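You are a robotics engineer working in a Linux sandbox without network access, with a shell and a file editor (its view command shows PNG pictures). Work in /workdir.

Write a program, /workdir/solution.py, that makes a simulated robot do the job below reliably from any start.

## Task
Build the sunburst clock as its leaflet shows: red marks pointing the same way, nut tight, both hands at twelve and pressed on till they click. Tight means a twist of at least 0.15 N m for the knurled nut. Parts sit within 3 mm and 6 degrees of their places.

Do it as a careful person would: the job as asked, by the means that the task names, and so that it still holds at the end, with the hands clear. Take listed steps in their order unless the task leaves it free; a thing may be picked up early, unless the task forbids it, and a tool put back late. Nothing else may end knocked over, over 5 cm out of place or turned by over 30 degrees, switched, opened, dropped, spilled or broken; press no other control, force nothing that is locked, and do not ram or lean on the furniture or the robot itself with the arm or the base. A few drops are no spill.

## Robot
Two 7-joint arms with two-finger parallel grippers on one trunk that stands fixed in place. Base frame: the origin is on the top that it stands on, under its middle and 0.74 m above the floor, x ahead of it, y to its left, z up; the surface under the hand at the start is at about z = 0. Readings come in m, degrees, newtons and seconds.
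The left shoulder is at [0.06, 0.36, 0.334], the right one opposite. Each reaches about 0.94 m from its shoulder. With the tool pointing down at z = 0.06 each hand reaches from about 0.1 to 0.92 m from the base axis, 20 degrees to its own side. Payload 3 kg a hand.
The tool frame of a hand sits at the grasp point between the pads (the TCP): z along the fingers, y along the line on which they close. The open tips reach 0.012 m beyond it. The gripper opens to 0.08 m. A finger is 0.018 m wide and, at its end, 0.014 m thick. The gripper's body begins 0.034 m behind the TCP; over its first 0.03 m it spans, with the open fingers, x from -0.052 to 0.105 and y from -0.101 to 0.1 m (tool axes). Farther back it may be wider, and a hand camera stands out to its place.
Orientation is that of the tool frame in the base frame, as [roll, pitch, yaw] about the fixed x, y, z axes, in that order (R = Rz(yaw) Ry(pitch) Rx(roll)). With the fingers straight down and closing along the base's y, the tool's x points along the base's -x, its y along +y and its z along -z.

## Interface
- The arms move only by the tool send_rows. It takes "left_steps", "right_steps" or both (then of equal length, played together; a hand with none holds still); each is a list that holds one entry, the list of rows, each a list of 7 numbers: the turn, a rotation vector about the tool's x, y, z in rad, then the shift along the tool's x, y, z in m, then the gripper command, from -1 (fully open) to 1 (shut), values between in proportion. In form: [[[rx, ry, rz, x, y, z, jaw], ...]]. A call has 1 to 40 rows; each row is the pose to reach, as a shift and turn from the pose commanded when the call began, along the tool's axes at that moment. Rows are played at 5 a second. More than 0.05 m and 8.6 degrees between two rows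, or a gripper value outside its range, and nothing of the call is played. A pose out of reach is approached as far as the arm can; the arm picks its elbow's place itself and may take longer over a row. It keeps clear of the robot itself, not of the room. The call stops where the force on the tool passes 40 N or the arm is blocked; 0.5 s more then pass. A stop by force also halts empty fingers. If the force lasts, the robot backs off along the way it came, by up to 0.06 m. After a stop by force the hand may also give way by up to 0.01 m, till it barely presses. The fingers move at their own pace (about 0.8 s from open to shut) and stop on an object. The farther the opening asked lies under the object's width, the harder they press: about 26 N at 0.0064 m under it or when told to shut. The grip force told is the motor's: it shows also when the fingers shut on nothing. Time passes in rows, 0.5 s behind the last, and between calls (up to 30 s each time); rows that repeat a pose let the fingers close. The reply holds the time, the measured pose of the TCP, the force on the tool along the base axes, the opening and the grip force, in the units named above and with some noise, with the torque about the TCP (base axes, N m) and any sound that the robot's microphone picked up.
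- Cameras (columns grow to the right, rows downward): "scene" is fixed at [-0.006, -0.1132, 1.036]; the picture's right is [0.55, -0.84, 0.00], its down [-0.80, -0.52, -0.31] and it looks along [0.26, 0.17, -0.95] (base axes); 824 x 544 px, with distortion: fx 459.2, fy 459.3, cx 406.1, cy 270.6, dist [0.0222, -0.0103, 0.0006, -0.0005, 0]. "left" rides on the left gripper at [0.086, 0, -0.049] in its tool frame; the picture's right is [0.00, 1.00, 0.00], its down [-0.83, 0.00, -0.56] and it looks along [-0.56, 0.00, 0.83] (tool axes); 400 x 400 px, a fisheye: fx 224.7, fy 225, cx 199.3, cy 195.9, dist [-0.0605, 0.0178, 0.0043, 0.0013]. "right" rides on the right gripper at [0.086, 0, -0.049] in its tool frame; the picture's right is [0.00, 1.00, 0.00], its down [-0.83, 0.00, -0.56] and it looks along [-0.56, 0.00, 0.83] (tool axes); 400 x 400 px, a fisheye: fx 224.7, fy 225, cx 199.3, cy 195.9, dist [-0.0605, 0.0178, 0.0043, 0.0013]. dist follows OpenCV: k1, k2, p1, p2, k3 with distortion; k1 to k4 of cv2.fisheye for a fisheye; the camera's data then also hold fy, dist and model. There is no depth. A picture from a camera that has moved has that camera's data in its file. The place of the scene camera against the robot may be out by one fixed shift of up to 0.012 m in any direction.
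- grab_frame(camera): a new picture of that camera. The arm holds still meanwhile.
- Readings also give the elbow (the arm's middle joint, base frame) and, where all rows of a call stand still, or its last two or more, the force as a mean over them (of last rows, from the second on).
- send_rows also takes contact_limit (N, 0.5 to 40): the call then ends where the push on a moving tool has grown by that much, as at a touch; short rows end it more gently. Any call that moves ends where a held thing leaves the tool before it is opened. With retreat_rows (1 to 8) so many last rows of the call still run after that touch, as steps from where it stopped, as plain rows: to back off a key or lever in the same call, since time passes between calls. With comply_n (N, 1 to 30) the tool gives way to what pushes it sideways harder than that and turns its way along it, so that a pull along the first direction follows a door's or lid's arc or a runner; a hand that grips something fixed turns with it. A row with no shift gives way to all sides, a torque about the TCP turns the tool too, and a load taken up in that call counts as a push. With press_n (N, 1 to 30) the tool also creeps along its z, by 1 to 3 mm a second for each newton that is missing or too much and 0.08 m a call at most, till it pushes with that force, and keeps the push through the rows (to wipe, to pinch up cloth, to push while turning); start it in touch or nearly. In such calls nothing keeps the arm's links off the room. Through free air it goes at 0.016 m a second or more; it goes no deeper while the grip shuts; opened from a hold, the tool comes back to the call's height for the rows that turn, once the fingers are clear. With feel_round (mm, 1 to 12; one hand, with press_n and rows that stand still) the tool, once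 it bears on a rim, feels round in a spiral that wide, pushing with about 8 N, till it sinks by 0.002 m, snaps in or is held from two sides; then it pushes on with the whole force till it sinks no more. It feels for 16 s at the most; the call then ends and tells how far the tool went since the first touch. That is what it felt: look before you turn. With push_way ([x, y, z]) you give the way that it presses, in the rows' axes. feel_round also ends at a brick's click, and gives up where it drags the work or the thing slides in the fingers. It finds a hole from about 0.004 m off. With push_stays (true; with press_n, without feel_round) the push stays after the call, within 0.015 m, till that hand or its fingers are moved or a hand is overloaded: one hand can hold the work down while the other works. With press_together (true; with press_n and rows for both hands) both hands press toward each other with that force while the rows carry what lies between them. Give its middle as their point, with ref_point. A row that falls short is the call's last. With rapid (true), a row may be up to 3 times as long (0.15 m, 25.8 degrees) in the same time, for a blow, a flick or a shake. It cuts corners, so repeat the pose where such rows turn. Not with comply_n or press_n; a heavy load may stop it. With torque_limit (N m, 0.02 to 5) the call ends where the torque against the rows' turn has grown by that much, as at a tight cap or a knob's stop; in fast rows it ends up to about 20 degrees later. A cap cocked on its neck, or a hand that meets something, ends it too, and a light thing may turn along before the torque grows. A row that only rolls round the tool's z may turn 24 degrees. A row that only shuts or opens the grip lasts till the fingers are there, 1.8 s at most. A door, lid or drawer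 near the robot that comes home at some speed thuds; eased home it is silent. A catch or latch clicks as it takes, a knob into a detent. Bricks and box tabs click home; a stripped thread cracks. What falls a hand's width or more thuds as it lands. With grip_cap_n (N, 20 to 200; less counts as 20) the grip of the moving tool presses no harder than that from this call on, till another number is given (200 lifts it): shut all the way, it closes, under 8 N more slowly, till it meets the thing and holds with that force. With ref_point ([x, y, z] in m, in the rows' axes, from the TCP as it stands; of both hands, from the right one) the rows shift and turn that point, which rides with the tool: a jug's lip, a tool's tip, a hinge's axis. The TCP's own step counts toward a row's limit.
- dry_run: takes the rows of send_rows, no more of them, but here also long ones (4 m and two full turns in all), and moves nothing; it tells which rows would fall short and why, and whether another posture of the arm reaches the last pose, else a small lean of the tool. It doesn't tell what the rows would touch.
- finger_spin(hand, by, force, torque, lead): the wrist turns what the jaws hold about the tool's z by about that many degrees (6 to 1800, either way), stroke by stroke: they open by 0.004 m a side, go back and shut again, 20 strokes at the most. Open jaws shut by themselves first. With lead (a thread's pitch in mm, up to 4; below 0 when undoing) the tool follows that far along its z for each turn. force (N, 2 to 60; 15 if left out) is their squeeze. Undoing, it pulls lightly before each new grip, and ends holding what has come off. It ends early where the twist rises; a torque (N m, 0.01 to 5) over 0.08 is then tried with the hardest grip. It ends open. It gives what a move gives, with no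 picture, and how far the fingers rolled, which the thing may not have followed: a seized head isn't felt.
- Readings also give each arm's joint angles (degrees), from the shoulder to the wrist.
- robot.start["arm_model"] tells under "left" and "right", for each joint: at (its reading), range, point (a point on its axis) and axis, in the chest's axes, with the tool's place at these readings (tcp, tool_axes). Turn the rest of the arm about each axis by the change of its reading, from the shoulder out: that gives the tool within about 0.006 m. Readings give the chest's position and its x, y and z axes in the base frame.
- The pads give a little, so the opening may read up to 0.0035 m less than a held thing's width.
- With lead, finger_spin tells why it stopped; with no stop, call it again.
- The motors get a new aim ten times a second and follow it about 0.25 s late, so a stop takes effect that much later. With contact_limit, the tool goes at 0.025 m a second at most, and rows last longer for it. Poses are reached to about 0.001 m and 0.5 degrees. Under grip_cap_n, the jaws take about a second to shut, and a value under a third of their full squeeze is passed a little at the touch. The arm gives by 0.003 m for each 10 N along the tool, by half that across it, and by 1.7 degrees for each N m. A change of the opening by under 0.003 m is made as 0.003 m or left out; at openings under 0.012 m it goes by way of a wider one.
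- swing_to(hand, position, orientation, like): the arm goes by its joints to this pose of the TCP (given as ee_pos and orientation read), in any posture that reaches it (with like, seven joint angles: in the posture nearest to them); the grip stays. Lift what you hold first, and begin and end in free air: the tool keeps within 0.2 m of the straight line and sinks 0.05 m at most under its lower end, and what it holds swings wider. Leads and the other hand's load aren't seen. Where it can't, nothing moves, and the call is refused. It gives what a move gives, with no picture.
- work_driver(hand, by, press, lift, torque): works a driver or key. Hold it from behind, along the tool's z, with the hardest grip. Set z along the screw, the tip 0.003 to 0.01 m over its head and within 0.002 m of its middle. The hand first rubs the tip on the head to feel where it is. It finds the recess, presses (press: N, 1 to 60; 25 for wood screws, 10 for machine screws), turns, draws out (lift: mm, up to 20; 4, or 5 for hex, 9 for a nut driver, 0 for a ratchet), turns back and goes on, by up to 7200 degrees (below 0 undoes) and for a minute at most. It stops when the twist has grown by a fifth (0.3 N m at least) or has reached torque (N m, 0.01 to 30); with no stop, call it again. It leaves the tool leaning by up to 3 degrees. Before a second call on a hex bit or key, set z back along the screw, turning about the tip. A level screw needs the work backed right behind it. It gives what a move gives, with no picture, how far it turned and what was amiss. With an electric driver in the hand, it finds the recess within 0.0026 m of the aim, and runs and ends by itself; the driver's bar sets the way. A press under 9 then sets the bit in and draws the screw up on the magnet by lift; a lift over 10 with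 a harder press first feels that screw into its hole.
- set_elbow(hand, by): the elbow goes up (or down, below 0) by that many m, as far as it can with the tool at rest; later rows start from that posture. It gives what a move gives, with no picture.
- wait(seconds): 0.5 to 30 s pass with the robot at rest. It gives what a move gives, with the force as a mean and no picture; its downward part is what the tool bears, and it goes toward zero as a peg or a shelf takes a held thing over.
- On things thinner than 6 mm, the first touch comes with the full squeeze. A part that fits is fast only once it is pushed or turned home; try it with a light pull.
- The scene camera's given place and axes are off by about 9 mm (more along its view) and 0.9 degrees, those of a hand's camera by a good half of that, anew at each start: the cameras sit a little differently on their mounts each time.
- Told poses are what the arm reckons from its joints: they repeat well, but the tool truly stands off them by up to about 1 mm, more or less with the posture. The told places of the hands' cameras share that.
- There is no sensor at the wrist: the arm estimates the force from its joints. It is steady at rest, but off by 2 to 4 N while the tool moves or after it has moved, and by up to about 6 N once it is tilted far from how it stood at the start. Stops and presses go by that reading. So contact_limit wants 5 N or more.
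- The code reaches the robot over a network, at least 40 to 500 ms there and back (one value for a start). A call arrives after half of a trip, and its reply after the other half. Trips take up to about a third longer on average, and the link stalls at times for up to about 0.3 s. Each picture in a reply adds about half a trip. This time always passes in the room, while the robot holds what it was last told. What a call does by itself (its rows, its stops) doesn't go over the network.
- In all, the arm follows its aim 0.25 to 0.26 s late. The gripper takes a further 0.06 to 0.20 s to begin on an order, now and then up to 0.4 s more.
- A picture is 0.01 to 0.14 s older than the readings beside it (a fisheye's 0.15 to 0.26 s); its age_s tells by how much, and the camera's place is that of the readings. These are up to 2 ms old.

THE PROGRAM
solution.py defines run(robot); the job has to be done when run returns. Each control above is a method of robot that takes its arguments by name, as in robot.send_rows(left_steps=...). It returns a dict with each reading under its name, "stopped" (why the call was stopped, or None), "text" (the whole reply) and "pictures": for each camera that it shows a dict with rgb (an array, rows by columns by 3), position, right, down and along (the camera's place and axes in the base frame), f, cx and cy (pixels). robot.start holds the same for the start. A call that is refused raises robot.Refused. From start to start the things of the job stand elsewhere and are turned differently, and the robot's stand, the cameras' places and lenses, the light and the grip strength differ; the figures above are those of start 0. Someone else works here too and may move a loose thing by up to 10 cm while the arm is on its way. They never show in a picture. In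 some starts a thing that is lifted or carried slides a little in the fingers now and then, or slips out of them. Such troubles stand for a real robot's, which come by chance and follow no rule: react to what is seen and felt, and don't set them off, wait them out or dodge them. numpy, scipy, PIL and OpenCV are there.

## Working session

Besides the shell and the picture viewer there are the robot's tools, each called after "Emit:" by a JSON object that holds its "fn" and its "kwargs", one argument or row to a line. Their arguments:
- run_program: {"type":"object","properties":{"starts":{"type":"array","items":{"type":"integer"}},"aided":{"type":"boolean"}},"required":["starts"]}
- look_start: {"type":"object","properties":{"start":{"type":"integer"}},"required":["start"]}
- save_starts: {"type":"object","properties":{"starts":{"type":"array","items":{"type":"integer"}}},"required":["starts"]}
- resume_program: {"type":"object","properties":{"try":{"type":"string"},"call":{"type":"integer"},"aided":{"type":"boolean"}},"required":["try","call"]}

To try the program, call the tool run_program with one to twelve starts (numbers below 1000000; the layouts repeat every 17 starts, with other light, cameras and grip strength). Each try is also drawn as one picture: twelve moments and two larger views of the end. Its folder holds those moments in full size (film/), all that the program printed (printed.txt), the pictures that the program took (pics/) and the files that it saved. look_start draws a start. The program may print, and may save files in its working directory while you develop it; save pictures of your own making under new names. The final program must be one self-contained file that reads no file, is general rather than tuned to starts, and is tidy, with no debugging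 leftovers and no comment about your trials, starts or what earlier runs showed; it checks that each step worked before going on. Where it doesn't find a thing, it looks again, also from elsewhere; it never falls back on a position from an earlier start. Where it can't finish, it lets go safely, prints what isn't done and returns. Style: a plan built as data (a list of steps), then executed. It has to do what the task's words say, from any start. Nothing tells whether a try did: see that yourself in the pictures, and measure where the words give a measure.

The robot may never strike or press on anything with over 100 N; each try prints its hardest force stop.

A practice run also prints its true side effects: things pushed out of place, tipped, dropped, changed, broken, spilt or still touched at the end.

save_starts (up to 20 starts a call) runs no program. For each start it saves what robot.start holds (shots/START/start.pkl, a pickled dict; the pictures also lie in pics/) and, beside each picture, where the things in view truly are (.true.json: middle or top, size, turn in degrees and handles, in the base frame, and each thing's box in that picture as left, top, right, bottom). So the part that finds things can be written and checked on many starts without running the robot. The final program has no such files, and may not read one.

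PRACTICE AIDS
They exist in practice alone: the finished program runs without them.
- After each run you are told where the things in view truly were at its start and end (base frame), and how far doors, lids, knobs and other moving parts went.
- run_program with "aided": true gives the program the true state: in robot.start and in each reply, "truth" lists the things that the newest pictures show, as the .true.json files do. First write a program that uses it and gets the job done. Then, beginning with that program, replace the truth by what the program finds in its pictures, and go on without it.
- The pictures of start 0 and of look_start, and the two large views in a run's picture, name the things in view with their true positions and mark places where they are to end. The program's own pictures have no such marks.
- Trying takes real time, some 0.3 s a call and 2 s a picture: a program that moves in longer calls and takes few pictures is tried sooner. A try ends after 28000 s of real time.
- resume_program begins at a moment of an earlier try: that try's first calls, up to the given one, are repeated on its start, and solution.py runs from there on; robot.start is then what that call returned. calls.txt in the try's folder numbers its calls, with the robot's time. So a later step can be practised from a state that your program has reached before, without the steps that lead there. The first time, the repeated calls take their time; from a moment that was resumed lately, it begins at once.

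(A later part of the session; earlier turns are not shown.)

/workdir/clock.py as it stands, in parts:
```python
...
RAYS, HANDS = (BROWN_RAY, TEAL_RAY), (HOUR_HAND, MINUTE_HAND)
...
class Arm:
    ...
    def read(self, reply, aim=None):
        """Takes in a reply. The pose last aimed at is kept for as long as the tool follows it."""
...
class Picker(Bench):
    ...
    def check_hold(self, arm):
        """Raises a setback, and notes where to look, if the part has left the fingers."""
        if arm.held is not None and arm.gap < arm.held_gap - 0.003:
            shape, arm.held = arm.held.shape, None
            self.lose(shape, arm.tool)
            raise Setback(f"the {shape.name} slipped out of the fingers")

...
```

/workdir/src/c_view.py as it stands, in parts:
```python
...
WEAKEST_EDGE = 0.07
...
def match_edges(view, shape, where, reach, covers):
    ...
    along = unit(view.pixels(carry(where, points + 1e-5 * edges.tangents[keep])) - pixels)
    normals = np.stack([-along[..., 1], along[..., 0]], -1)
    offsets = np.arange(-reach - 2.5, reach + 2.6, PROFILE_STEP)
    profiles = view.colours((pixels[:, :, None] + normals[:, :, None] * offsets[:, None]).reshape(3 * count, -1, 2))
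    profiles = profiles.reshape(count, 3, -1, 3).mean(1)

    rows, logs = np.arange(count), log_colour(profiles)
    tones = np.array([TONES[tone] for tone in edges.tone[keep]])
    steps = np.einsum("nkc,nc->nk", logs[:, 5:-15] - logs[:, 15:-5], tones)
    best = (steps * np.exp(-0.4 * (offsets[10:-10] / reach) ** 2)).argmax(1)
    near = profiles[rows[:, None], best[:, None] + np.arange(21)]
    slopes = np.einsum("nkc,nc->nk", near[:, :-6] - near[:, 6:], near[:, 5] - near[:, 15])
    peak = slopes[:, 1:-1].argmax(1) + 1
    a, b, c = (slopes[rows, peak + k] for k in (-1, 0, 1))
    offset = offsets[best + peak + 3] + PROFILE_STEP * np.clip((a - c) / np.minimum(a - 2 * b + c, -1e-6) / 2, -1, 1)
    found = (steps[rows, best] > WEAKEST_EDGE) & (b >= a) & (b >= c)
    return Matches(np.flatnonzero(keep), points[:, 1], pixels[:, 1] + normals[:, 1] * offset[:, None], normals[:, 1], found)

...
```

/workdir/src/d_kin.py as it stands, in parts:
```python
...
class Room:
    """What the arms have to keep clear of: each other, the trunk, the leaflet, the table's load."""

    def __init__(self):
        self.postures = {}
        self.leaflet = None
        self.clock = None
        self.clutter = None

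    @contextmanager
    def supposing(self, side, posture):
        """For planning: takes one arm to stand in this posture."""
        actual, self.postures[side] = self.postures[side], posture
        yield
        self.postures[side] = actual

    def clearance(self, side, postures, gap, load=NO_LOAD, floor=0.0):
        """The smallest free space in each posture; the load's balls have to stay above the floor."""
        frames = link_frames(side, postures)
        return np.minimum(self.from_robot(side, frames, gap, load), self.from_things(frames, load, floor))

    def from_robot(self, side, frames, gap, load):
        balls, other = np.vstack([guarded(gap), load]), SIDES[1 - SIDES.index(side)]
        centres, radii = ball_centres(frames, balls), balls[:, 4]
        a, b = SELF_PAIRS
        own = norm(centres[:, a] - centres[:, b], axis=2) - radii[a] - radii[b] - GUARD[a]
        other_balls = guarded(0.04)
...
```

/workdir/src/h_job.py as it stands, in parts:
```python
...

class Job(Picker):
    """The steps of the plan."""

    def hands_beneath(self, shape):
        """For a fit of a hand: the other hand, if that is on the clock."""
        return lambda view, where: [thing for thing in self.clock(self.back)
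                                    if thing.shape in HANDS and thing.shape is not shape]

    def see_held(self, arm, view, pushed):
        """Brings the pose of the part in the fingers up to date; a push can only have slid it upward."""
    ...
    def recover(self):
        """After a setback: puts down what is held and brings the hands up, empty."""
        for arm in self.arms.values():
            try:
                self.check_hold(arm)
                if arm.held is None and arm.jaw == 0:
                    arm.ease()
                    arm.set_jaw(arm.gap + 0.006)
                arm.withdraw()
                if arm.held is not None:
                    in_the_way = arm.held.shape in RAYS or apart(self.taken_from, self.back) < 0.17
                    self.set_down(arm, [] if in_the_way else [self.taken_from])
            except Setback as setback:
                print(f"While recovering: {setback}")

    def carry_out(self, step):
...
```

```bash
cd /workdir && cat src/g_grip.py; cat dev/spy.py dev/build.sh
```

```text
# ---------------------------------------------------------------- taking hold

TIP_CLEARANCE = 1.6 * MM
TOUCH = 6.0
BASE_RADIUS = 0.088
STRAINED = 9.0
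SKEWS = (0, 12, -12, 22, -22, 30, -30, 38, -38)

# The tool's pose in the part's frame before and after the jaws have closed, the part's width there,
# the opening that the jaws need, and how much is against that grip.
Grip = namedtuple("Grip", "tool closed width opening drawback")
Choice = namedtuple("Choice", "cost thing arm grip posture parked")


def grip_at(spot, yaw, tilt, width, play, drawback=0.0, aside=0.0, skew=0.0, short=0.0):
    """A grip with the fingers' lowest corner just above a spot. Set aside or skewed, it pulls the part in."""
    sine, cosine = np.sin(np.radians(tilt)), np.cos(np.radians(tilt))
    over = shift(*spot) @ shift(z=TIP_CLEARANCE + TIP * cosine + 0.009 * abs(sine)) @ turn("z", yaw)
    fingers = shift(0.002 * sine + short * np.sign(tilt)) @ downward(0, tilt)
    opening = (width + 0.018 * abs(np.sin(np.radians(skew)))) / np.cos(np.radians(skew)) + 2 * abs(aside) + play
    drawback += (1.5 + abs(tilt) / 10 if tilt else 0) + abs(skew) / 3 + (abs(aside) + short) / (6 * MM)
    return Grip(over @ turn("z", skew) @ shift(y=aside) @ fingers, over @ fingers, width, opening, drawback)


def ray_width(shape, x):
    return 2 * np.interp(x - np.clip(x, -0.009, 0.009), *shape.corners[2::-1, :2].T)


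def grips(shape, tilts=(0, -10, 15, 30)):
    """The grips with which a part can be set on the back."""
    yaws = range(-180, 180, 15)
    if shape in RAYS:
        return [grip_at((x, 0, 0), yaw, tilt, ray_width(shape, x), 0.0055, yaw / 200 + max(-60 * x, 100 * x))
                for x, yaw, tilt in product((0, -0.025, -0.043, 0.025), (0, 180), tilts)]
    if shape is DIAL:
        return [grip_at((*spun((0.055, 0), angle), 0.003), angle + side, tilt, 0.005, 0.011)
                for angle, side, tilt in product(yaws, (90, -90), tilts)]
    if shape is NUT:
        return [grip_at((0, 0, 0), yaw, tilt, 0.026, 0.011) for yaw, tilt in product(yaws, tilts)]
    return [grip_at((0, 0, 0), yaw, tilt, 0.012, 0.011, 4 * np.sin(np.radians(yaw)) ** 2 + (180 - abs(yaw)) / 200)
            for yaw, tilt in product(yaws, tilts)]


def fetching_grips(shape):
    """The grips with which a part can at least be taken out of a tight place."""
    tilts = (0, -10, -20, -30, 15, 30, 38, 45, 52)
    if shape in RAYS:
        return [grip_at((x, 0, 0), yaw, tilt, ray_width(shape, x), 0.0055, 60 * abs(x), skew=skew)
                for x, yaw, tilt, skew in product((0, -0.025, -0.04, 0.022, 0.045), (0, 180), tilts[:-1], SKEWS)
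                if x < shape.corners[0, 0] - 0.02]
    if shape is DIAL:
        return grips(shape, tilts)
    width = 0.026 if shape is NUT else 0.012
    return [grip_at((0, 0, 0), yaw, tilt, width, 0.006, aside=share * (OPEN - width - 0.006) / 2, short=short)
            for yaw, tilt, share, short in product(range(-180, 180, 10), tilts, (0, 0.5, -0.5, 1, -1), (0, 0.004))
            if abs(tilt) >= 30 or not short]


def lowest_points(gap):
    """Points in the ends of the open fingers and on the lower edges of the gripper, in the tool's frame."""
    across = np.linspace(gap / 2, gap / 2 + 0.015, 5)
    fingers = product(np.linspace(-0.01, 0.01, 6), np.r_[across, -across], TIP - np.array([0, 0.007, 0.014]))
    edges = [(x, y, z) for x, z in ((-0.053, -0.044), (0.103, -0.055)) for y in np.linspace(-0.03, 0.03, 13)]
    return np.array([*fingers, *edges])


def flat(thing):
    return level(thing.pose, thing.pose[2, 3])


class Picker(Bench):
    """Picks loose parts up and lays them down."""

    def __init__(self, robot):
        super().__init__(robot)
        self.barred = []
        self.taken_from = None

    def has_room(self, thing, grip):
        """Whether the fingers, and the part as they pull it in, stay clear of the other parts."""
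        points = carry(grip.tool, lowest_points(grip.opening))
        if not np.allclose(grip.tool, grip.closed):
            points = np.vstack([points, carry(grip.tool @ inv(grip.closed), thing.shape.corners)])
        points = carry(thing.pose, points)
        for other in [*self.loose, Thing(BACK, self.back), *self.clock(self.back)]:
            local = carry(inv(other.pose), points)
            tops = other.shape.top_at(local)
            if other is not thing and ((tops > 0) & (local[:, 2] < tops + 0.5 * MM)).any():
                return False
        return min(norm(points[:, :2] - root[:2, 3], axis=1).min() for root in ROOT.values()) > BASE_RADIUS

    def posture_over(self, arm, tool, near, gap):
        """Cost and posture above a pose, from which the tool can go straight to it."""
        return self.room.best_posture(arm.side, [tool, raised(tool, gap)], near, gap)

    def misgiving(self, arm, tool):
        """A cost for poses near those at which this step has already failed."""
        return sum(8 * np.exp(-apart(tool, failed) / 0.03 - angle_of(inv(tool) @ failed) / 30)
                   for side, failed in self.barred if side == arm.side)

    def choose(self, things, candidates, place=None):
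        """The best part, arm and grip; with a place on the back, one that can also set it there."""
        best = Choice(np.inf, None, None, None, None, None)
        for grip, thing in product(sorted(candidates, key=lambda grip: grip.drawback), things):
            tool = thing.pose @ grip.tool
            if grip.drawback + 1 > best.cost or not hand_fits(tool, grip.opening) or not self.has_room(thing, grip):
                continue
            for parked, arm in product(range(len(PARKED)), self.arms.values()):
                cost = grip.drawback + 1.5 * bool(parked) + (arm.posture[0] < -35) + self.misgiving(arm, tool)
                if cost + 1 > best.cost:
                    continue
                with self.room.supposing(self.other(arm).side, PARKED[parked]):
                    strain, posture = self.posture_over(arm, tool, arm.posture, grip.opening)
                    cost += strain
                    if cost < best.cost and place is not None:
                        cost += self.posture_over(arm, self.back @ place @ grip.tool, posture, grip.opening)[0]
                if cost < best.cost:
                    best = Choice(cost, thing, arm, grip, posture, PARKED[parked])
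        return best if best.thing else None

    def recognise(self, shape, view, near):
        """The best fit of a shape in a close picture, near a pose."""
        guesses = [near, *search(shape, [view], near[:2, 3], 0.025, near[2, 3], 0.0015, 2)]
        return max((fit(shape, [view], guess, leeway(3, 0.6, 0.3, 3), 6) for guess in guesses),
                   key=lambda thing: thing.quality)

    def confirm(self, thing, view):
        """Brings a loose part and its neighbours up to date; False if it is not where it was taken to be."""
        before, seen = thing.pose, self.recognise(thing.shape, view, thing.pose)
        if thing.shape in HANDS:
            rival = self.recognise(HANDS[1 - HANDS.index(thing.shape)], view, before)
            if rival.quality > max(seen.quality + 0.03, 0.6):
                self.loose = [other for other in self.loose if other.shape is not rival.shape]
                self.loose.append(Thing(rival.shape, flat(rival)))
                seen.quality = 0.0
        if seen.quality < 0.5:
            self.loose.remove(thing)
            self.lose(thing.shape, before)
            return False
        for other in self.loose:
            if other is not thing and apart(other.pose, before) < 0.08:
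                neighbour = fit(other.shape, [view], other.pose, leeway(2, 0.5, 0.3, 2), 4)
                other.pose = flat(neighbour) if neighbour.quality > 0.7 else other.pose
        thing.pose = flat(seen)
        if thing.shape is NUT:
            thing.pose[:3, :3] = before[:3, :3]
        return apart(thing.pose, before) < 0.012 and angle_of(inv(before) @ thing.pose) < 8

    def approach(self, choice):
        """Brings the hand close above a loose part; returns two pictures of it, or None if it is elsewhere."""
        _, thing, arm, grip, posture, parked = choice
        self.barred.append((arm.side, thing.pose @ grip.tool))
        self.other(arm).park(parked)
        arm.set_jaw(grip.opening)
        arm.swing(posture)
        high = arm.look()
        if self.confirm(thing, high) and self.has_room(thing, grip):
            arm.move(raised(thing.pose @ grip.tool, grip.opening, 0.016), 0.005, contact_limit=TOUCH + 2)
            low = arm.look()
            seen = fit(thing.shape, [low], thing.pose, leeway(1, 0.5, 0.3, 1), 4)
            if seen.quality > 0.5:
                thing.pose = flat(seen)
                return [high, low]
            arm.withdraw()
        self.barred.pop()
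        return None

    def feel_height(self, arm, thing, grip):
        """The height of what a small part lies on, by a light touch of the fingertips beside it."""
        arm.move(lifted(thing.pose @ grip.tool, 2 * MM), 0.003, contact_limit=TOUCH + 1)
        arm.glide(lifted(thing.pose @ grip.tool, -4 * MM), 0.7 * MM, contact_limit=TOUCH)
        arm.press(4)
        height = arm.tool[2, 3] - grip.tool[2, 3] + TIP_CLEARANCE
        arm.ease()
        if abs(height - thing.pose[2, 3]) > 2.5 * MM:
            raise Setback(f"the fingers met something beside the {thing.shape.name}")
        return height

    def close_on(self, arm, thing, grip):
        arm.move(thing.pose @ grip.tool, 0.002, contact_limit=TOUCH + 1)
        if not np.allclose(grip.tool, grip.closed):
            gaps = list(np.arange(grip.opening, grip.width, -0.0035))
            arm.rows([np.eye(4)] * len(gaps), gaps)
        arm.set_jaw(0.0)
        if not -(0.007 if thing.shape in RAYS else 0.004) < arm.gap - grip.width < 0.003:
            raise Setback(f"the fingers did not close well on the {thing.shape.name}")

    def lift(self, arm, thing, grip, in_hand):
        self.loose.remove(thing)
        self.taken_from = arm.tool @ in_hand
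        arm.held, arm.held_gap = Thing(thing.shape, in_hand), arm.gap
        arm.glide(raised(arm.aim, grip.opening), 0.015)

    def take(self, choice, views):
        """Grips a part, lifts it, and learns exactly how it sits in the fingers."""
        _, thing, arm, grip, _, _ = choice
        small = thing.shape in SMALL
        if small:
            where, spread = level(thing.pose, self.feel_height(arm, thing, grip)), leeway(1, 0.02, 0.1, 2)
        else:
            where, spread = thing.pose, leeway(1, 0.7, 0.3, 1)
        thing.pose = flat(fit(thing.shape, views, where, spread, 3))
        self.close_on(arm, thing, grip)
        view = arm.look()
        spread = leeway(1, 0.02 if small else 0.1, 0.3, 2)
        seen = fit(thing.shape, [view], thing.pose, spread, 4)
        if seen.quality < 0.55:
            slid = level(self.recognise(thing.shape, view, thing.pose).pose, thing.pose[2, 3])
            slid = fit(thing.shape, [view], slid, spread, 3)
            seen = slid if slid.quality > seen.quality + 0.1 and thing.shape is not NUT else seen
        if seen.quality < 0.4:
            raise Setback(f"the {thing.shape.name} moved as the fingers closed")
        self.lift(arm, thing, grip, inv(view.tool) @ seen.pose)

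    def fetch(self, choice):
        """Moves a part from a tight place to one where the hand has more room."""
        _, thing, arm, grip, _, _ = choice
        self.close_on(arm, thing, grip)
        view = arm.look()
        where = level(view.tool @ inv(grip.closed), thing.pose[2, 3])
        seen = self.recognise(thing.shape, view, where)
        if thing.shape is not NUT and seen.quality > 0.5 and apart(seen.pose, where) < 0.015:
            where = level(seen.pose, where[2, 3])
        self.lift(arm, thing, grip, inv(view.tool) @ where)
        self.set_down(arm)

    def pick(self, shape, place):
        """Picks up a loose part for a place on the back and returns the arm that holds it."""
        for arm in self.arms.values():
            if arm.held is not None:
                return arm
        fetched = False
        for _ in range(6):
            things = [thing for thing in self.loose if thing.shape is shape] or self.look_for(shape)
            choice = direct = self.choose(things, grips(shape), place)
            if direct is None or (direct.cost > STRAINED and not fetched):
                detour = self.choose(things, fetching_grips(shape))
                if detour and (direct is None or detour.cost + 4 < direct.cost):
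                    choice = detour
            if choice is None:
                self.loose = [thing for thing in self.loose if thing.shape is not shape]
                self.lose(shape, things[0].pose)
                raise Setback(f"the {shape.name} is out of reach")
            views = self.approach(choice)
            if views and choice is direct:
                self.take(choice, views)
                return choice.arm
            if views:
                self.fetch(choice)
                fetched = True
        raise Setback(f"the {shape.name} is not where it was seen")

    def check_hold(self, arm):
        """Raises a setback, and notes where to look, if the part has left the fingers."""
        if arm.held is not None and arm.gap < arm.held_gap - 0.003:
            shape, arm.held = arm.held.shape, None
            self.lose(shape, arm.tool)
            raise Setback(f"the {shape.name} slipped out of the fingers")

    def let_go(self, arm):
        arm.set_jaw(arm.gap + 0.01)
        arm.held = None
        arm.withdraw()

    def free_spots(self, shape):
        """Poses with room for a part, away from the arms' bases: on the rays' rest, or near where the others lay."""
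        spots, outline, headings = self.ray_places, shape.corners, [0]
        if shape not in RAYS:
            corners = [*self.kit_places, self.back[:2, 3]]
            spots = [shift(*np.mean(four, 0)) for four in combinations_with_replacement(corners, 4)]
            outline, headings = np.vstack([outline, np.c_[circle(0.025)[::30], np.zeros(7)]]), range(0, 360, 45)

        def crampedness(spot):
            return sum(np.exp(-apart(spot, post) / 0.05) for post in (*ROOT.values(), shift(-0.02), self.back))

        return (spot @ turn("z", angle) for spot, angle in product(sorted(spots, key=crampedness), headings)
                if self.vacant(carry(spot @ turn("z", angle), outline)[:, :2], 0.11 if shape in RAYS else 0.165).all())

    def set_down(self, arm, first=()):
        """Lays what the arm holds on the first free spot that it reaches, or else back where it was."""
        for spot in chain(first, self.free_spots(arm.held.shape), [self.taken_from]):
            goal = spot @ inv(arm.held.pose)
            posture = self.posture_over(arm, goal, arm.posture, arm.gap + 0.01)[1]
            if posture is not None and arm.route(posture):
                arm.swing(posture)
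                self.check_hold(arm)
                arm.glide(lifted(goal, 3 * MM), 0.005, contact_limit=TOUCH + 2)
                arm.glide(lifted(goal, -2 * MM), MM, contact_limit=TOUCH)
                self.loose.append(Thing(arm.held.shape, spot))
                return self.let_go(arm)
        raise Setback(f"there is no free spot for the {arm.held.shape.name}")


"""dev instrumentation: logs fits and replies to log.txt, keeps pictures with truth, stores state per step"""
import sys,time,pickle,traceback; sys.path[:0]=['/workdir','/workdir/dev']
import clock as C, numpy as np
np.set_printoptions(precision=2,suppress=True,linewidth=200)
SC=np.array([1e3]*3+[57.3]*3)
SH={x.name:x for x in(C.BACK,C.DIAL,C.NUT,C.BROWN_RAY,C.TEAL_RAY,C.HOUR_HAND,C.MINUTE_HAND,C.LEAFLET)}
LOG=None
def log(*a):
    global LOG
    LOG=LOG or open('log.txt','w'); print(*a,file=LOG,flush=True)
class Spy:
    def __init__(s,robot):
        s._r=robot; s.start=robot.start; s.Refused=robot.Refused; s.n=0; s.truth=robot.start.get('truth'); s.fits=[]; s.views={}; s.t=0
    def __getattr__(s,name):
        f=getattr(s._r,name)
        def call(**kw):
            s.n+=1
            try: r=f(**kw)
            except s.Refused as e: log(f' #{s.n} {name} REFUSED {e}'); raise
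            if name=='grab_frame': s.truth=r.get('truth')
            else:
                side=kw.get('hand') or ('left' if 'left_steps' in kw else 'right'); s.t=r['t']
                opt={k:v for k,v in kw.items() if k not in('hand','left_steps','right_steps','position','orientation','like','push_way')}
                extra=[l[:110] for l in r['text'].split('\n') if not l.startswith(('left','right','chest','t:','stops so far','head pan'))]
                who=sys._getframe(1)
                while who.f_code.co_name in('rows','glide','move','rise','press','set_jaw','swing','hop','centre'): last=who.f_code.co_name; who=who.f_back
                if opt or extra or r['stopped']: log(f" #{s.n} {who.f_code.co_name} {side[0]} {opt} z={r[side+'_ee_pos'][2]*1e3:.1f} F={r[side+'_force']} T={r[side+'_ft_torque'][2]} gap={r[side+'_finger_gap']}/{r[side+'_grip_force']} {extra or ''}")
            return r
        return call
def wrapm(cls,name,after):
    f=getattr(cls,name)
    def g(self,*a,**k):
        r=f(self,*a,**k); after(self,r,*a); return r
    setattr(cls,name,g)
def install(robot):
    spy=Spy(robot); fit0=C.fit; V0=C.View.__init__
    def init(self,picture,*a,**k):
        V0(self,picture,*a,**k); self.pic=picture; self.n=spy.n; self.truth=spy.truth
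    C.View.__init__=init
    def fit(shape,views,guess,spread,reach=4.,covers=lambda v,w:(),carrier=None):
        t=fit0(shape,views,guess,spread,reach,covers,carrier or (lambda v:np.eye(4)))
        who=sys._getframe(1)
        while who.f_code.co_name in('fit_back','<genexpr>'): who=who.f_back
        if views[0].mount.calibrated and (who.f_code.co_name not in('seek','seen_on_clock') or t.quality>(.45 if shape not in C.HANDS or who.f_code.co_name=='seek' else .6)):
            log(f"   fit#{views[-1].n} {who.f_code.co_name} {shape.name} q={t.quality:.2f} n={sum(len(m.found) for m in t.matches)} d={C.untwist(C.inv(guess)@t.pose)*SC} at={t.pose[:3,3]*1e3}")
            spy.fits.append(dict(who=who.f_code.co_name,shape=shape.name,held=carrier is not None,guess=guess,pose=t.pose,q=t.quality,spread=spread,reach=reach,views=[v.n for v in views],covers=[[(c.shape.name,c.pose) for c in covers(v,t.pose)] for v in views]))
        for v in views: spy.views[v.n]=dict(pic=v.pic,gap=v.gap,error=v.mount.error,truth=v.truth)
        return t
    C.fit=fit
    wrapm(C.Picker,'choose',lambda j,r,*a: log('choice',r and (r.arm.side,f'cost {r.cost:.1f} drawback {r.grip.drawback:.1f} yaw {C.heading(r.grip.tool):.0f} tilt {180-C.lean(r.grip.tool):.0f} x {r.grip.tool[0,3]*1e3:.0f} open {r.grip.opening*1e3:.0f} parked {r.parked[0]}',r.posture.round(),r.thing.pose[:3,3]*1e3)))
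    wrapm(C.Job,'wring',lambda j,r,*a: log('   wring',round(r,3)))
    wrapm(C.Job,'choose_ball',lambda j,r,*a: log('ball',r.arm.side,round(r.cost,1),round(180-C.lean(r.grip.tool)),r.posture.round()))
    wrapm(C.Job,'height_over',lambda j,r,arm,place: log('   offset',C.untwist(C.inv(j.back@place)@arm.tool@arm.held.pose)*SC))
    wrapm(C.Job,'seen_on_clock',lambda j,r,part,view: log('   on clock',part.shape.name,None if r is None else round(C.heading(r),1),[(t['name'][:9],t['centre'],t['yaw'],t['tilt']) for t in spy.truth or [] if part.shape in C.HANDS and ('hand' in t['name'] or 'back' in t['name'])]))
    wrapm(C.Job,'nut_height',lambda j,r,*a: log('   nut height',round(r*1e3,2),[(t['yaw'],t['foot_top_z'][0]) for t in spy.truth or [] if t['name'] in('knurled nut','clock back')]))
    spy.save=lambda: pickle.dump(dict(fits=spy.fits,views=spy.views),open('fits.pkl','wb'))
    return spy
def restore(job,path):
    s=pickle.load(open(path,'rb'))
    job.set_back(s['back']); job.loose=[C.Thing(SH[n],p) for n,p in s['loose']]; job.mounted=[C.Thing(SH[n],p) for n,p in s['mounted']]
    job.room.leaflet=s['leaflet']; job.room.clutter=s['clutter']; job.kit_places=s.get('kit',[t.pose[:2,3] for t in job.loose]); job.ray_places=s.get('rays',[])
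    for k,a in job.arms.items(): a.mount.error,a.offsets,a.jaw=s['err'][k]; a.mount.calibrated=True; a.read(a.reply)
def store(job,spy,path='state.pkl'):
    pickle.dump(dict(back=job.back,loose=[(t.shape.name,t.pose) for t in job.loose],mounted=[(t.shape.name,t.pose) for t in job.mounted],leaflet=job.room.leaflet,clutter=job.room.clutter,kit=job.kit_places,rays=job.ray_places,err={s:(a.mount.error,a.offsets,a.jaw) for s,a in job.arms.items()},n=spy.n),open(path,'wb'))
def run(robot,state=None,first=0,last=99,prepare=None):
    spy=install(robot); job=C.Job(spy); t0=time.time()
    try:
        if state: restore(job,state)
        if prepare: prepare(job)
        for k,step in list(enumerate(C.PLAN))[first:last+1]:
            log(f'== {k} {step.name} call {spy.n} t={spy.t} real={time.time()-t0:.0f}')
            if not job.carry_out(step): print('GAVE UP at',step.name); job.carry_out(C.STAND_CLEAR); break
            store(job,spy,f'state{k}.pkl')
        else: print('done',round(time.time()-t0),'s')
    except Exception: traceback.print_exc(file=sys.stdout)
    log(f'== end call {spy.n} t={spy.t} real={time.time()-t0:.0f}'); spy.save()
#!/bin/bash
cat /workdir/src/[a-z]_*.py > /workdir/clock.py
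```

```bash
cd /workdir && python3 - <<'E'
import re
p='src/c_view.py'; s=open(p).read()
old='''    steps = np.einsum("nkc,nc->nk", logs[:, 5:-15] - logs[:, 15:-5], tones)
'''
new='''    contrasts = logs[:, 5:-15] - logs[:, 15:-5]
    steps = np.einsum("nkc,nc->nk", contrasts, tones)
    if shape in RAYS:
        # Where glare takes their colour away, a contrast of any kind will do.
        pale = steps.max(1) < 2 * WEAKEST_EDGE
        steps[pale] = np.maximum(steps, 0.4 * norm(contrasts, axis=2))[pale]
'''
assert old in s; open(p,'w').write(s.replace(old,new))
p='src/h_job.py'; s=open(p).read()
old='''            try:
                self.check_hold(arm)
                if arm.held is None and arm.jaw == 0:
'''
new='''            with reported():
                self.check_hold(arm)
            with reported():
                if arm.held is None and arm.jaw == 0:
'''
assert old in s; s=s.replace(old,new)
old='''            except Setback as setback:
                print(f"While recovering: {setback}")
'''
assert old in s; s=s.replace(old,'')
old='''class Job(Picker):
'''
new='''@contextmanager
def reported():
    try:
        yield
    except Setback as setback:
        print(f"While recovering: {setback}")


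class Job(Picker):
'''
s=s.replace(old,new)
open(p,'w').write(s)
E
bash dev/build.sh; python3 -c "import clock"; cat solution.py; cat src/d_kin.py
```

```text
import sys; sys.path[:0]=['/workdir','/workdir/dev']
import spy
def run(robot): spy.run(robot)
# ---------------------------------------------------------------- the arms' build

# Modified DH rows (a, d, alpha) of the right arm; the left arm is its mirror image.
LINKS = [(0, 0.333, 0), (0, 0, -90), (0, 0.316, 90), (0.0825, 0, 90),
         (-0.0825, 0.384, -90), (0, 0, 90), (0.088, 0, 90)]
LINK_STARTS = [shift(a) @ turn("x", alpha) @ shift(z=d) for a, d, alpha in LINKS]
JOINT_SIGN = np.array([1, 1, 1, -1, 1, -1, 1])
JOINT_ZERO = np.array([0, 0, 0, 0, 0, 180, 45])
JOINT_RANGE = np.array([[-164, 164], [-99, 99], [-164, 164], [6, 174],
                        [-164, 164], [-33, 179], [-209, 119]])
FLANGE = shift(z=0.2072) @ turn("z", 135)
MIRROR = {"right": np.eye(4), "left": np.diag([1.0, -1, 1, 1])}
ROOT = {side: MIRROR[side] @ shift(0.06, -0.36, 0.001) for side in SIDES}
TIP = 0.012
TOOL = 8

# Balls that cover an arm: link (8 is the tool), centre in that link's frame, radius.
ARM = np.array([
    *[(0, .006, .007, z, .0603) for z in (.068, .1, .127)], (0, -.072, 0, .05, .065),
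    (1, 0, 0, -.17, .056), (1, 0, 0, -.12, .056), (1, 0, -.04, -.06, .056),
    (1, 0, -.03, 0, .058), (1, 0, -.075, 0, .056),
    (2, 0, 0, .03, .058), (2, 0, 0, .075, .056), (2, 0, -.06, .04, .056),
    (2, 0, -.12, 0, .056), (2, 0, -.17, 0, .056),
    (3, 0, 0, -.1, .057), (3, .04, .03, -.04, .055), (3, .08, .06, 0, .054),
    (4, 0, 0, .06, .054), (4, -.04, .03, .03, .054), (4, -.08, .095, 0, .057),
    (5, 0, 0, -.22, .057), (5, 0, .045, -.18, .045), (5, 0, .075, -.13, .035),
    (5, 0, .085, -.07, .035), (5, 0, .08, 0, .05), (5, 0, .03, 0, .05),
    (6, 0, 0, .009, .05), (6, .045, 0, 0, .047), (6, .088, .04, 0, .045), (6, .088, 0, 0, .045),
    (7, 0, 0, .07, .045), (7, .04, .04, .085, .03)])
GRIPPER_BODY = np.array([*[(TOOL, 0, y, z, .029) for y in (-.074, -.037, 0, .037, .074) for z in (-.063, -.085)],
                         (TOOL, -.028, 0, -.07, .024), (TOOL, .085, 0, -.07, .02)])
NO_LOAD = np.zeros((0, 5))


def guarded(gap):
    """The balls of an arm and its gripper that the robot's own guard keeps apart."""
    ends = [(TOOL, 0, way * y, z, radius) for way in (1, -1)
            for y, z, radius in ((.0835, -.045, .0203), (.0817, -.079, .0208), (gap / 2 + .007, .005, .0126))]
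    return np.vstack([ARM, ends, (TOOL, -.0126, 0, -.0593, .043), (TOOL, .0835, 0, -.07, .0254)])


BALL_LINK = guarded(0.0)[:, 0].astype(int)
# How much room that guard wants round each ball.
GUARD = np.where(BALL_LINK == 0, 0.031, 0.023)
SELF_PAIRS = np.array([(a, b) for a, b in product(range(len(BALL_LINK)), repeat=2)
                       if (BALL_LINK[a] <= 2 and BALL_LINK[b] >= 5)
                       or (BALL_LINK[a] == 5 and BALL_LINK[b] == TOOL)]).T
# The trunk between the arms: its pole, its bracket and its foot.
TRUNK = np.array([*[(0.013 - 0.235 * z, 0, z, 0.022) for z in np.arange(0.14, 1.0, 0.025)],
                  *[(x, 0, 0.12, 0.032) for x in (-0.09, -0.05, -0.01, 0.035)],
                  (-0.01, 0, 0.025, 0.058), (-0.01, 0, 0.065, 0.058)])


def link(joint, degrees):
    angle = np.radians(JOINT_SIGN[joint] * np.asarray(degrees, float) + JOINT_ZERO[joint])
    spin = np.zeros(angle.shape + (4, 4))
    spin[..., 0, 0] = spin[..., 1, 1] = np.cos(angle)
    spin[..., 1, 0], spin[..., 0, 1] = np.sin(angle), -np.sin(angle)
    spin[..., 2, 2] = spin[..., 3, 3] = 1
    return LINK_STARTS[joint] @ spin


def link_frames(side, postures):
    """The frames of the base, the seven links and the tool, for each posture."""
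    postures = np.asarray(postures, float)
    frames = [np.broadcast_to(ROOT[side], postures.shape[:-1] + (4, 4))]
    for joint in range(7):
        frames.append(frames[-1] @ link(joint, postures[..., joint]))
    frames.append(frames[-1] @ FLANGE @ MIRROR[side])
    return np.stack(frames, -3)


def tool_of(side, postures):
    return link_frames(side, postures)[..., TOOL, :, :]


def ball_centres(frames, balls):
    owners = frames[..., balls[:, 0].astype(int), :3, :]
    return np.einsum("...ij,...j->...i", owners[..., :3], balls[:, 1:4]) + owners[..., 3]


def range_left(postures):
    return np.minimum(postures - JOINT_RANGE[:, 0], JOINT_RANGE[:, 1] - postures)


def postures_for(side, tool):
    """The postures that put the tool at this pose, sampled along the last joint."""
    q7 = np.arange(*JOINT_RANGE[6], 2.0)
    wrist = inv(ROOT[side]) @ tool @ MIRROR[side] @ inv(FLANGE) @ inv(link(6, q7))
    reach = np.array([0, 0, LINKS[0][1]]) - wrist[:, :3, 3]
    upper, offset, fore = LINKS[2][1], LINKS[3][0], LINKS[4][1]
    a, b = np.hypot(upper, offset), np.hypot(fore, offset)
    bend = (a * a + b * b - (reach ** 2).sum(1)) / (2 * a * b)
    q4 = 180 - np.degrees(np.arccos(np.clip(bend, -1, 1))
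                          - np.arctan2(offset, upper) - np.arctan2(offset, fore))
    in_forearm = inv(link(3, q4) @ link(4, 0 * q7))[:, :3] @ [0, 0, -upper, 1]
    in_wrist = np.einsum("nij,ni->nj", wrist[:, :3, :3], reach)
    cone = in_forearm[:, 2] / np.hypot(in_wrist[:, 0], in_wrist[:, 1])
    found = []
    for wrist_way, shoulder_way in product((1, -1), repeat=2):
        q6 = np.arctan2(in_wrist[:, 0], in_wrist[:, 1]) + wrist_way * np.arccos(np.clip(cone, -1, 1))
        q6 = 90 + wrap(90 - np.degrees(q6))
        turned = np.einsum("nij,nj->ni", link(5, q6)[:, :3, :3], in_wrist)
        q5 = wrap(np.degrees(np.arctan2(in_forearm[:, 1], in_forearm[:, 0])
                             - np.arctan2(turned[:, 1], turned[:, 0])))
        axes = shoulder_way * (wrist @ inv(link(3, q4) @ link(4, q5) @ link(5, q6)))
        q1 = np.degrees(np.arctan2(axes[:, 1, 2], axes[:, 0, 2]))
        q2 = shoulder_way * np.degrees(np.arccos(np.clip(shoulder_way * axes[:, 2, 2], -1, 1)))
        q3 = np.degrees(np.arctan2(axes[:, 2, 1], -axes[:, 2, 0]))
        found.append(np.stack([q1, q2, q3, q4, q5, q6, q7], 1)[(abs(bend) < 1) & (abs(cone) < 1)])
    found = np.vstack(found)
    return found[range_left(found).min(1) > 0] if len(found) else found


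def follow(side, postures, tool):
    """The postures after moving the tool to a pose nearby with the least joint motion."""
    handed = JOINT_SIGN * MIRROR[side][1, 1]
    for _ in range(3):
        frames = link_frames(side, postures)
        now = frames[:, TOOL]
        axes = frames[:, 1:8, :3, 2] * handed[:, None]
        levers = now[:, None, :3, 3] - frames[:, 1:8, :3, 3]
        rates = np.concatenate([np.cross(axes, levers), axes], 2)
        error = np.c_[tool[:3, 3] - now[:, :3, 3],
                      Rotation.from_matrix(tool[:3, :3] @ now[:, :3, :3].transpose(0, 2, 1)).as_rotvec()]
        weights = np.linalg.solve(rates.transpose(0, 2, 1) @ rates + 1e-6 * np.eye(6), error[..., None])
        postures = postures + np.degrees(rates @ weights)[..., 0]
    return postures


def distances(points, balls):
    """From each point to the nearest of these balls (x, y, z, radius)."""
    squares = (points ** 2).sum(-1)[..., None] - 2 * points @ balls[:, :3].T + (balls[:, :3] ** 2).sum(1)
    return (np.sqrt(np.maximum(squares, 0)) - balls[:, 3]).min(-1)


def followed(side, posture, goal):
    """The posture after a straight move of the tool."""
    for stop in between(tool_of(side, posture), goal, 0.04):
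        posture = follow(side, posture[None], stop)[0]
    return posture


def between(start, goal, step, swivel=8.0):
    """Poses on the straight way from start (left out) to goal."""
    spin = untwist(inv(start) @ goal)[3:]
    way = goal[:3, 3] - start[:3, 3]
    count = int(np.ceil(max(norm(way) / step, np.degrees(norm(spin)) / swivel, 1)))
    return [pose(start[:3, 3] + way * k / count,
                 start[:3, :3] @ Rotation.from_rotvec(spin * k / count).as_matrix())
            for k in range(1, count + 1)]


# ---------------------------------------------------------------- keeping clear

MARGIN = 0.006
TRAVEL_HEIGHT = 0.062
WALL_BEHIND_LEAFLET = 0.21
CLUTTER_HEIGHT = 0.085
# The table ends so far to the right of the leaflet's middle; furniture may stand beyond it.
TABLE_END, FURNITURE_HEIGHT = 0.6, 0.24
HOVER = 0.06
BASES = np.vstack([np.c_[carry(ROOT[side], ARM[:, 1:4]), ARM[:, 4] + GUARD[0]][ARM[:, 0] == 0] for side in SIDES])


def hand_fits(tool, gap, margin=MARGIN):
    """Whether the gripper alone has room beside the arms' bases and the trunk."""
    hand = guarded(gap)[BALL_LINK == TOOL]
    return (distances(carry(tool, hand[:, 1:4]), np.vstack([BASES, TRUNK])) - hand[:, 4]).min() > margin


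def lifted(frame, by=HOVER):
    return shift(z=by) @ frame


def raised(tool, gap, by=HOVER):
    """The tool so much higher: straight above, or back along its fingers where a base is in the way."""
    if all(hand_fits(lifted(tool, z), gap, 2 * MARGIN) for z in (HOVER / 2, HOVER)):
        return lifted(tool, by)
    return tool @ shift(z=by / tool[2, 2])


class Room:
    """What the arms have to keep clear of: each other, the trunk, the leaflet, the table's load."""

    def __init__(self):
        self.postures = {}
        self.leaflet = None
        self.clock = None
        self.clutter = None

    @contextmanager
    def supposing(self, side, posture):
        """For planning: takes one arm to stand in this posture."""
        actual, self.postures[side] = self.postures[side], posture
        yield
        self.postures[side] = actual

    def clearance(self, side, postures, gap, load=NO_LOAD, floor=0.0):
        """The smallest free space in each posture; the load's balls have to stay above the floor."""
        frames = link_frames(side, postures)
        return np.minimum(self.from_robot(side, frames, gap, load), self.from_things(frames, load, floor))

    def from_robot(self, side, frames, gap, load):
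        balls, other = np.vstack([guarded(gap), load]), SIDES[1 - SIDES.index(side)]
        centres, radii = ball_centres(frames, balls), balls[:, 4]
        a, b = SELF_PAIRS
        own = norm(centres[:, a] - centres[:, b], axis=2) - radii[a] - radii[b] - GUARD[a]
        other_balls = guarded(0.04)
        other_arm = np.c_[ball_centres(link_frames(other, self.postures[other]), other_balls), other_balls[:, 4] + GUARD]
        moving = balls[:, 0] >= 2
        rest = distances(centres[:, moving], np.vstack([TRUNK, other_arm])) - radii[moving]
        return np.minimum(own.min(1), rest.min(1))

    def from_things(self, frames, load, floor):
        balls = np.vstack([ARM[ARM[:, 0] >= 2], GRIPPER_BODY, load])
        centres, is_load = ball_centres(frames, balls), np.arange(len(balls)) >= len(balls) - len(load)
        z = centres[..., 2]
        gaps = [z - np.where(is_load, floor - MARGIN, np.where(balls[:, 0] <= 4, 0.2, max(floor - MARGIN, 0.004)))]
        ahead = np.maximum(z - LEAFLET_HEIGHT, 0.38 - centres[..., 0])
        if self.leaflet is None:
            gaps.append(ahead)
        else:
            x, y, _ = np.moveaxis(carry(inv(self.leaflet), centres), -1, 0)
            slope = np.radians(LEAFLET_SLOPE)
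            ahead = np.maximum(z * np.cos(slope) - x * np.sin(slope), z - LEAFLET_HEIGHT)
            gaps.append(np.maximum(ahead, abs(y) - LEAFLET_WIDTH / 2) - 0.006)
            gaps += [WALL_BEHIND_LEAFLET - x, np.maximum(z - FURNITURE_HEIGHT, y + TABLE_END)]
        if self.clutter is not None:
            # Beyond the rays lies another kit, with a leaflet of its own.
            beyond = carry(inv(self.clutter), centres)[..., 0]
            gaps += [np.maximum(z - CLUTTER_HEIGHT, -beyond), np.maximum(ahead, 0.09 - beyond)]
        if self.clock is not None:
            off_axis = norm(centres[..., :2] - self.clock[:2, 3], axis=2)
            for radius, height in ((0.155, 0.023), (0.06, 0.036), (0.004, 0.053)):
                gaps.append(np.where(is_load, 1.0, np.maximum(off_axis - radius, z - height)))
        return (np.min(gaps, 0) - balls[:, 4]).min(1)

    def best_posture(self, side, tools, near, gap, load=NO_LOAD):
        """Cost and posture at the last of these poses, from which rows lead back through the others."""
        if not all(hand_fits(tool, gap) for tool in tools):
            return np.inf, None
        postures = postures_for(side, tools[0])
        cost = np.zeros(len(postures))
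        for tool in [tools[0], *(stop for a, b in zip(tools, tools[1:]) for stop in between(a, b, 0.035, 15.0))]:
            if not len(postures):
                break
            before, postures = postures, follow(side, postures, tool)
            frames, jump = link_frames(side, postures), abs(postures - before).max(1)
            space = self.clearance(side, postures, gap, load)
            keep = (space > MARGIN) & (range_left(postures).min(1) > 2) & (jump < 40)
            keep &= norm(frames[:, TOOL, :3, 3] - tool[:3, 3], axis=1) < 0.5 * MM
            postures, space, jump, elbow = postures[keep], space[keep], jump[keep], frames[keep, 4, 2, 3]
            strain = (2 * np.exp(-range_left(postures) / 7).sum(1) + 3 * np.exp(-space / 0.015)
                      + 30 * np.maximum(0.62 - elbow, 0) ** 2 + (postures[:, 4] / 120) ** 2
                      + (np.maximum(jump - 16, 0) / 8) ** 2)
            cost = np.maximum(cost[keep], strain)
        if not len(postures):
            return np.inf, None
        cost = cost + ((postures[:, [0, 2]] - [20, 10]) ** 2).sum(1) / 110 ** 2 + norm(postures - near, axis=1) / 500
        return cost.min(), postures[cost.argmin()]

    def passable(self, side, route, gap, load):
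        """Whether the joints can go straight from posture to posture, at a safe height."""
        steps = np.vstack([np.linspace(a, b, 2 + int(abs(b - a).max() / 3)) for a, b in zip(route, route[1:])])
        spaces = self.clearance(side, steps, gap, load, TRAVEL_HEIGHT)
        from_start, from_goal = (abs(steps - steps[end]).max(1) for end in (0, -1))
        needed = np.minimum(np.minimum(spaces[0] + from_start * 4e-4, spaces[-1] + from_goal * 4e-4) - 0.002, 0.018)
        return bool((spaces > needed).all() and tool_of(side, steps)[:, 2, 2].max() < -0.45)

    def route(self, side, goal, gap, load, chance, roundabout=False):
        """Postures that lead to the goal, or None."""
        start = self.postures[side]

        def moved(posture, x, z):
            there = followed(side, posture, shift(x, 0, z) @ tool_of(side, posture))
            return np.clip(there, *(JOINT_RANGE + [3, -3]).T)

        def detours():
            middle = (start + goal) / 2
            if not roundabout:
                yield []
                for way in ((0, 0.04), (0, 0.1), (0, 0.18), (-0.12, 0.1), (-0.25, 0.1)):
                    yield [moved(middle, *way)]
                    yield [moved(start, *way), moved(goal, *way)]
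            for spread in np.linspace(8, 45, 400):
                aside = chance.normal(0, spread, 7) * [1, 0.4, 1, 0.6, 0.6, 0.6, 1.5]
                ends = np.clip([start + aside, middle + aside, goal + aside], *(JOINT_RANGE + [8, -8]).T)
                yield [ends[1]]
                yield [ends[0], ends[2]]

        for stops in detours():
            if self.passable(side, [start, *stops, goal], gap, load):
                return [*stops, goal]
        return None
```

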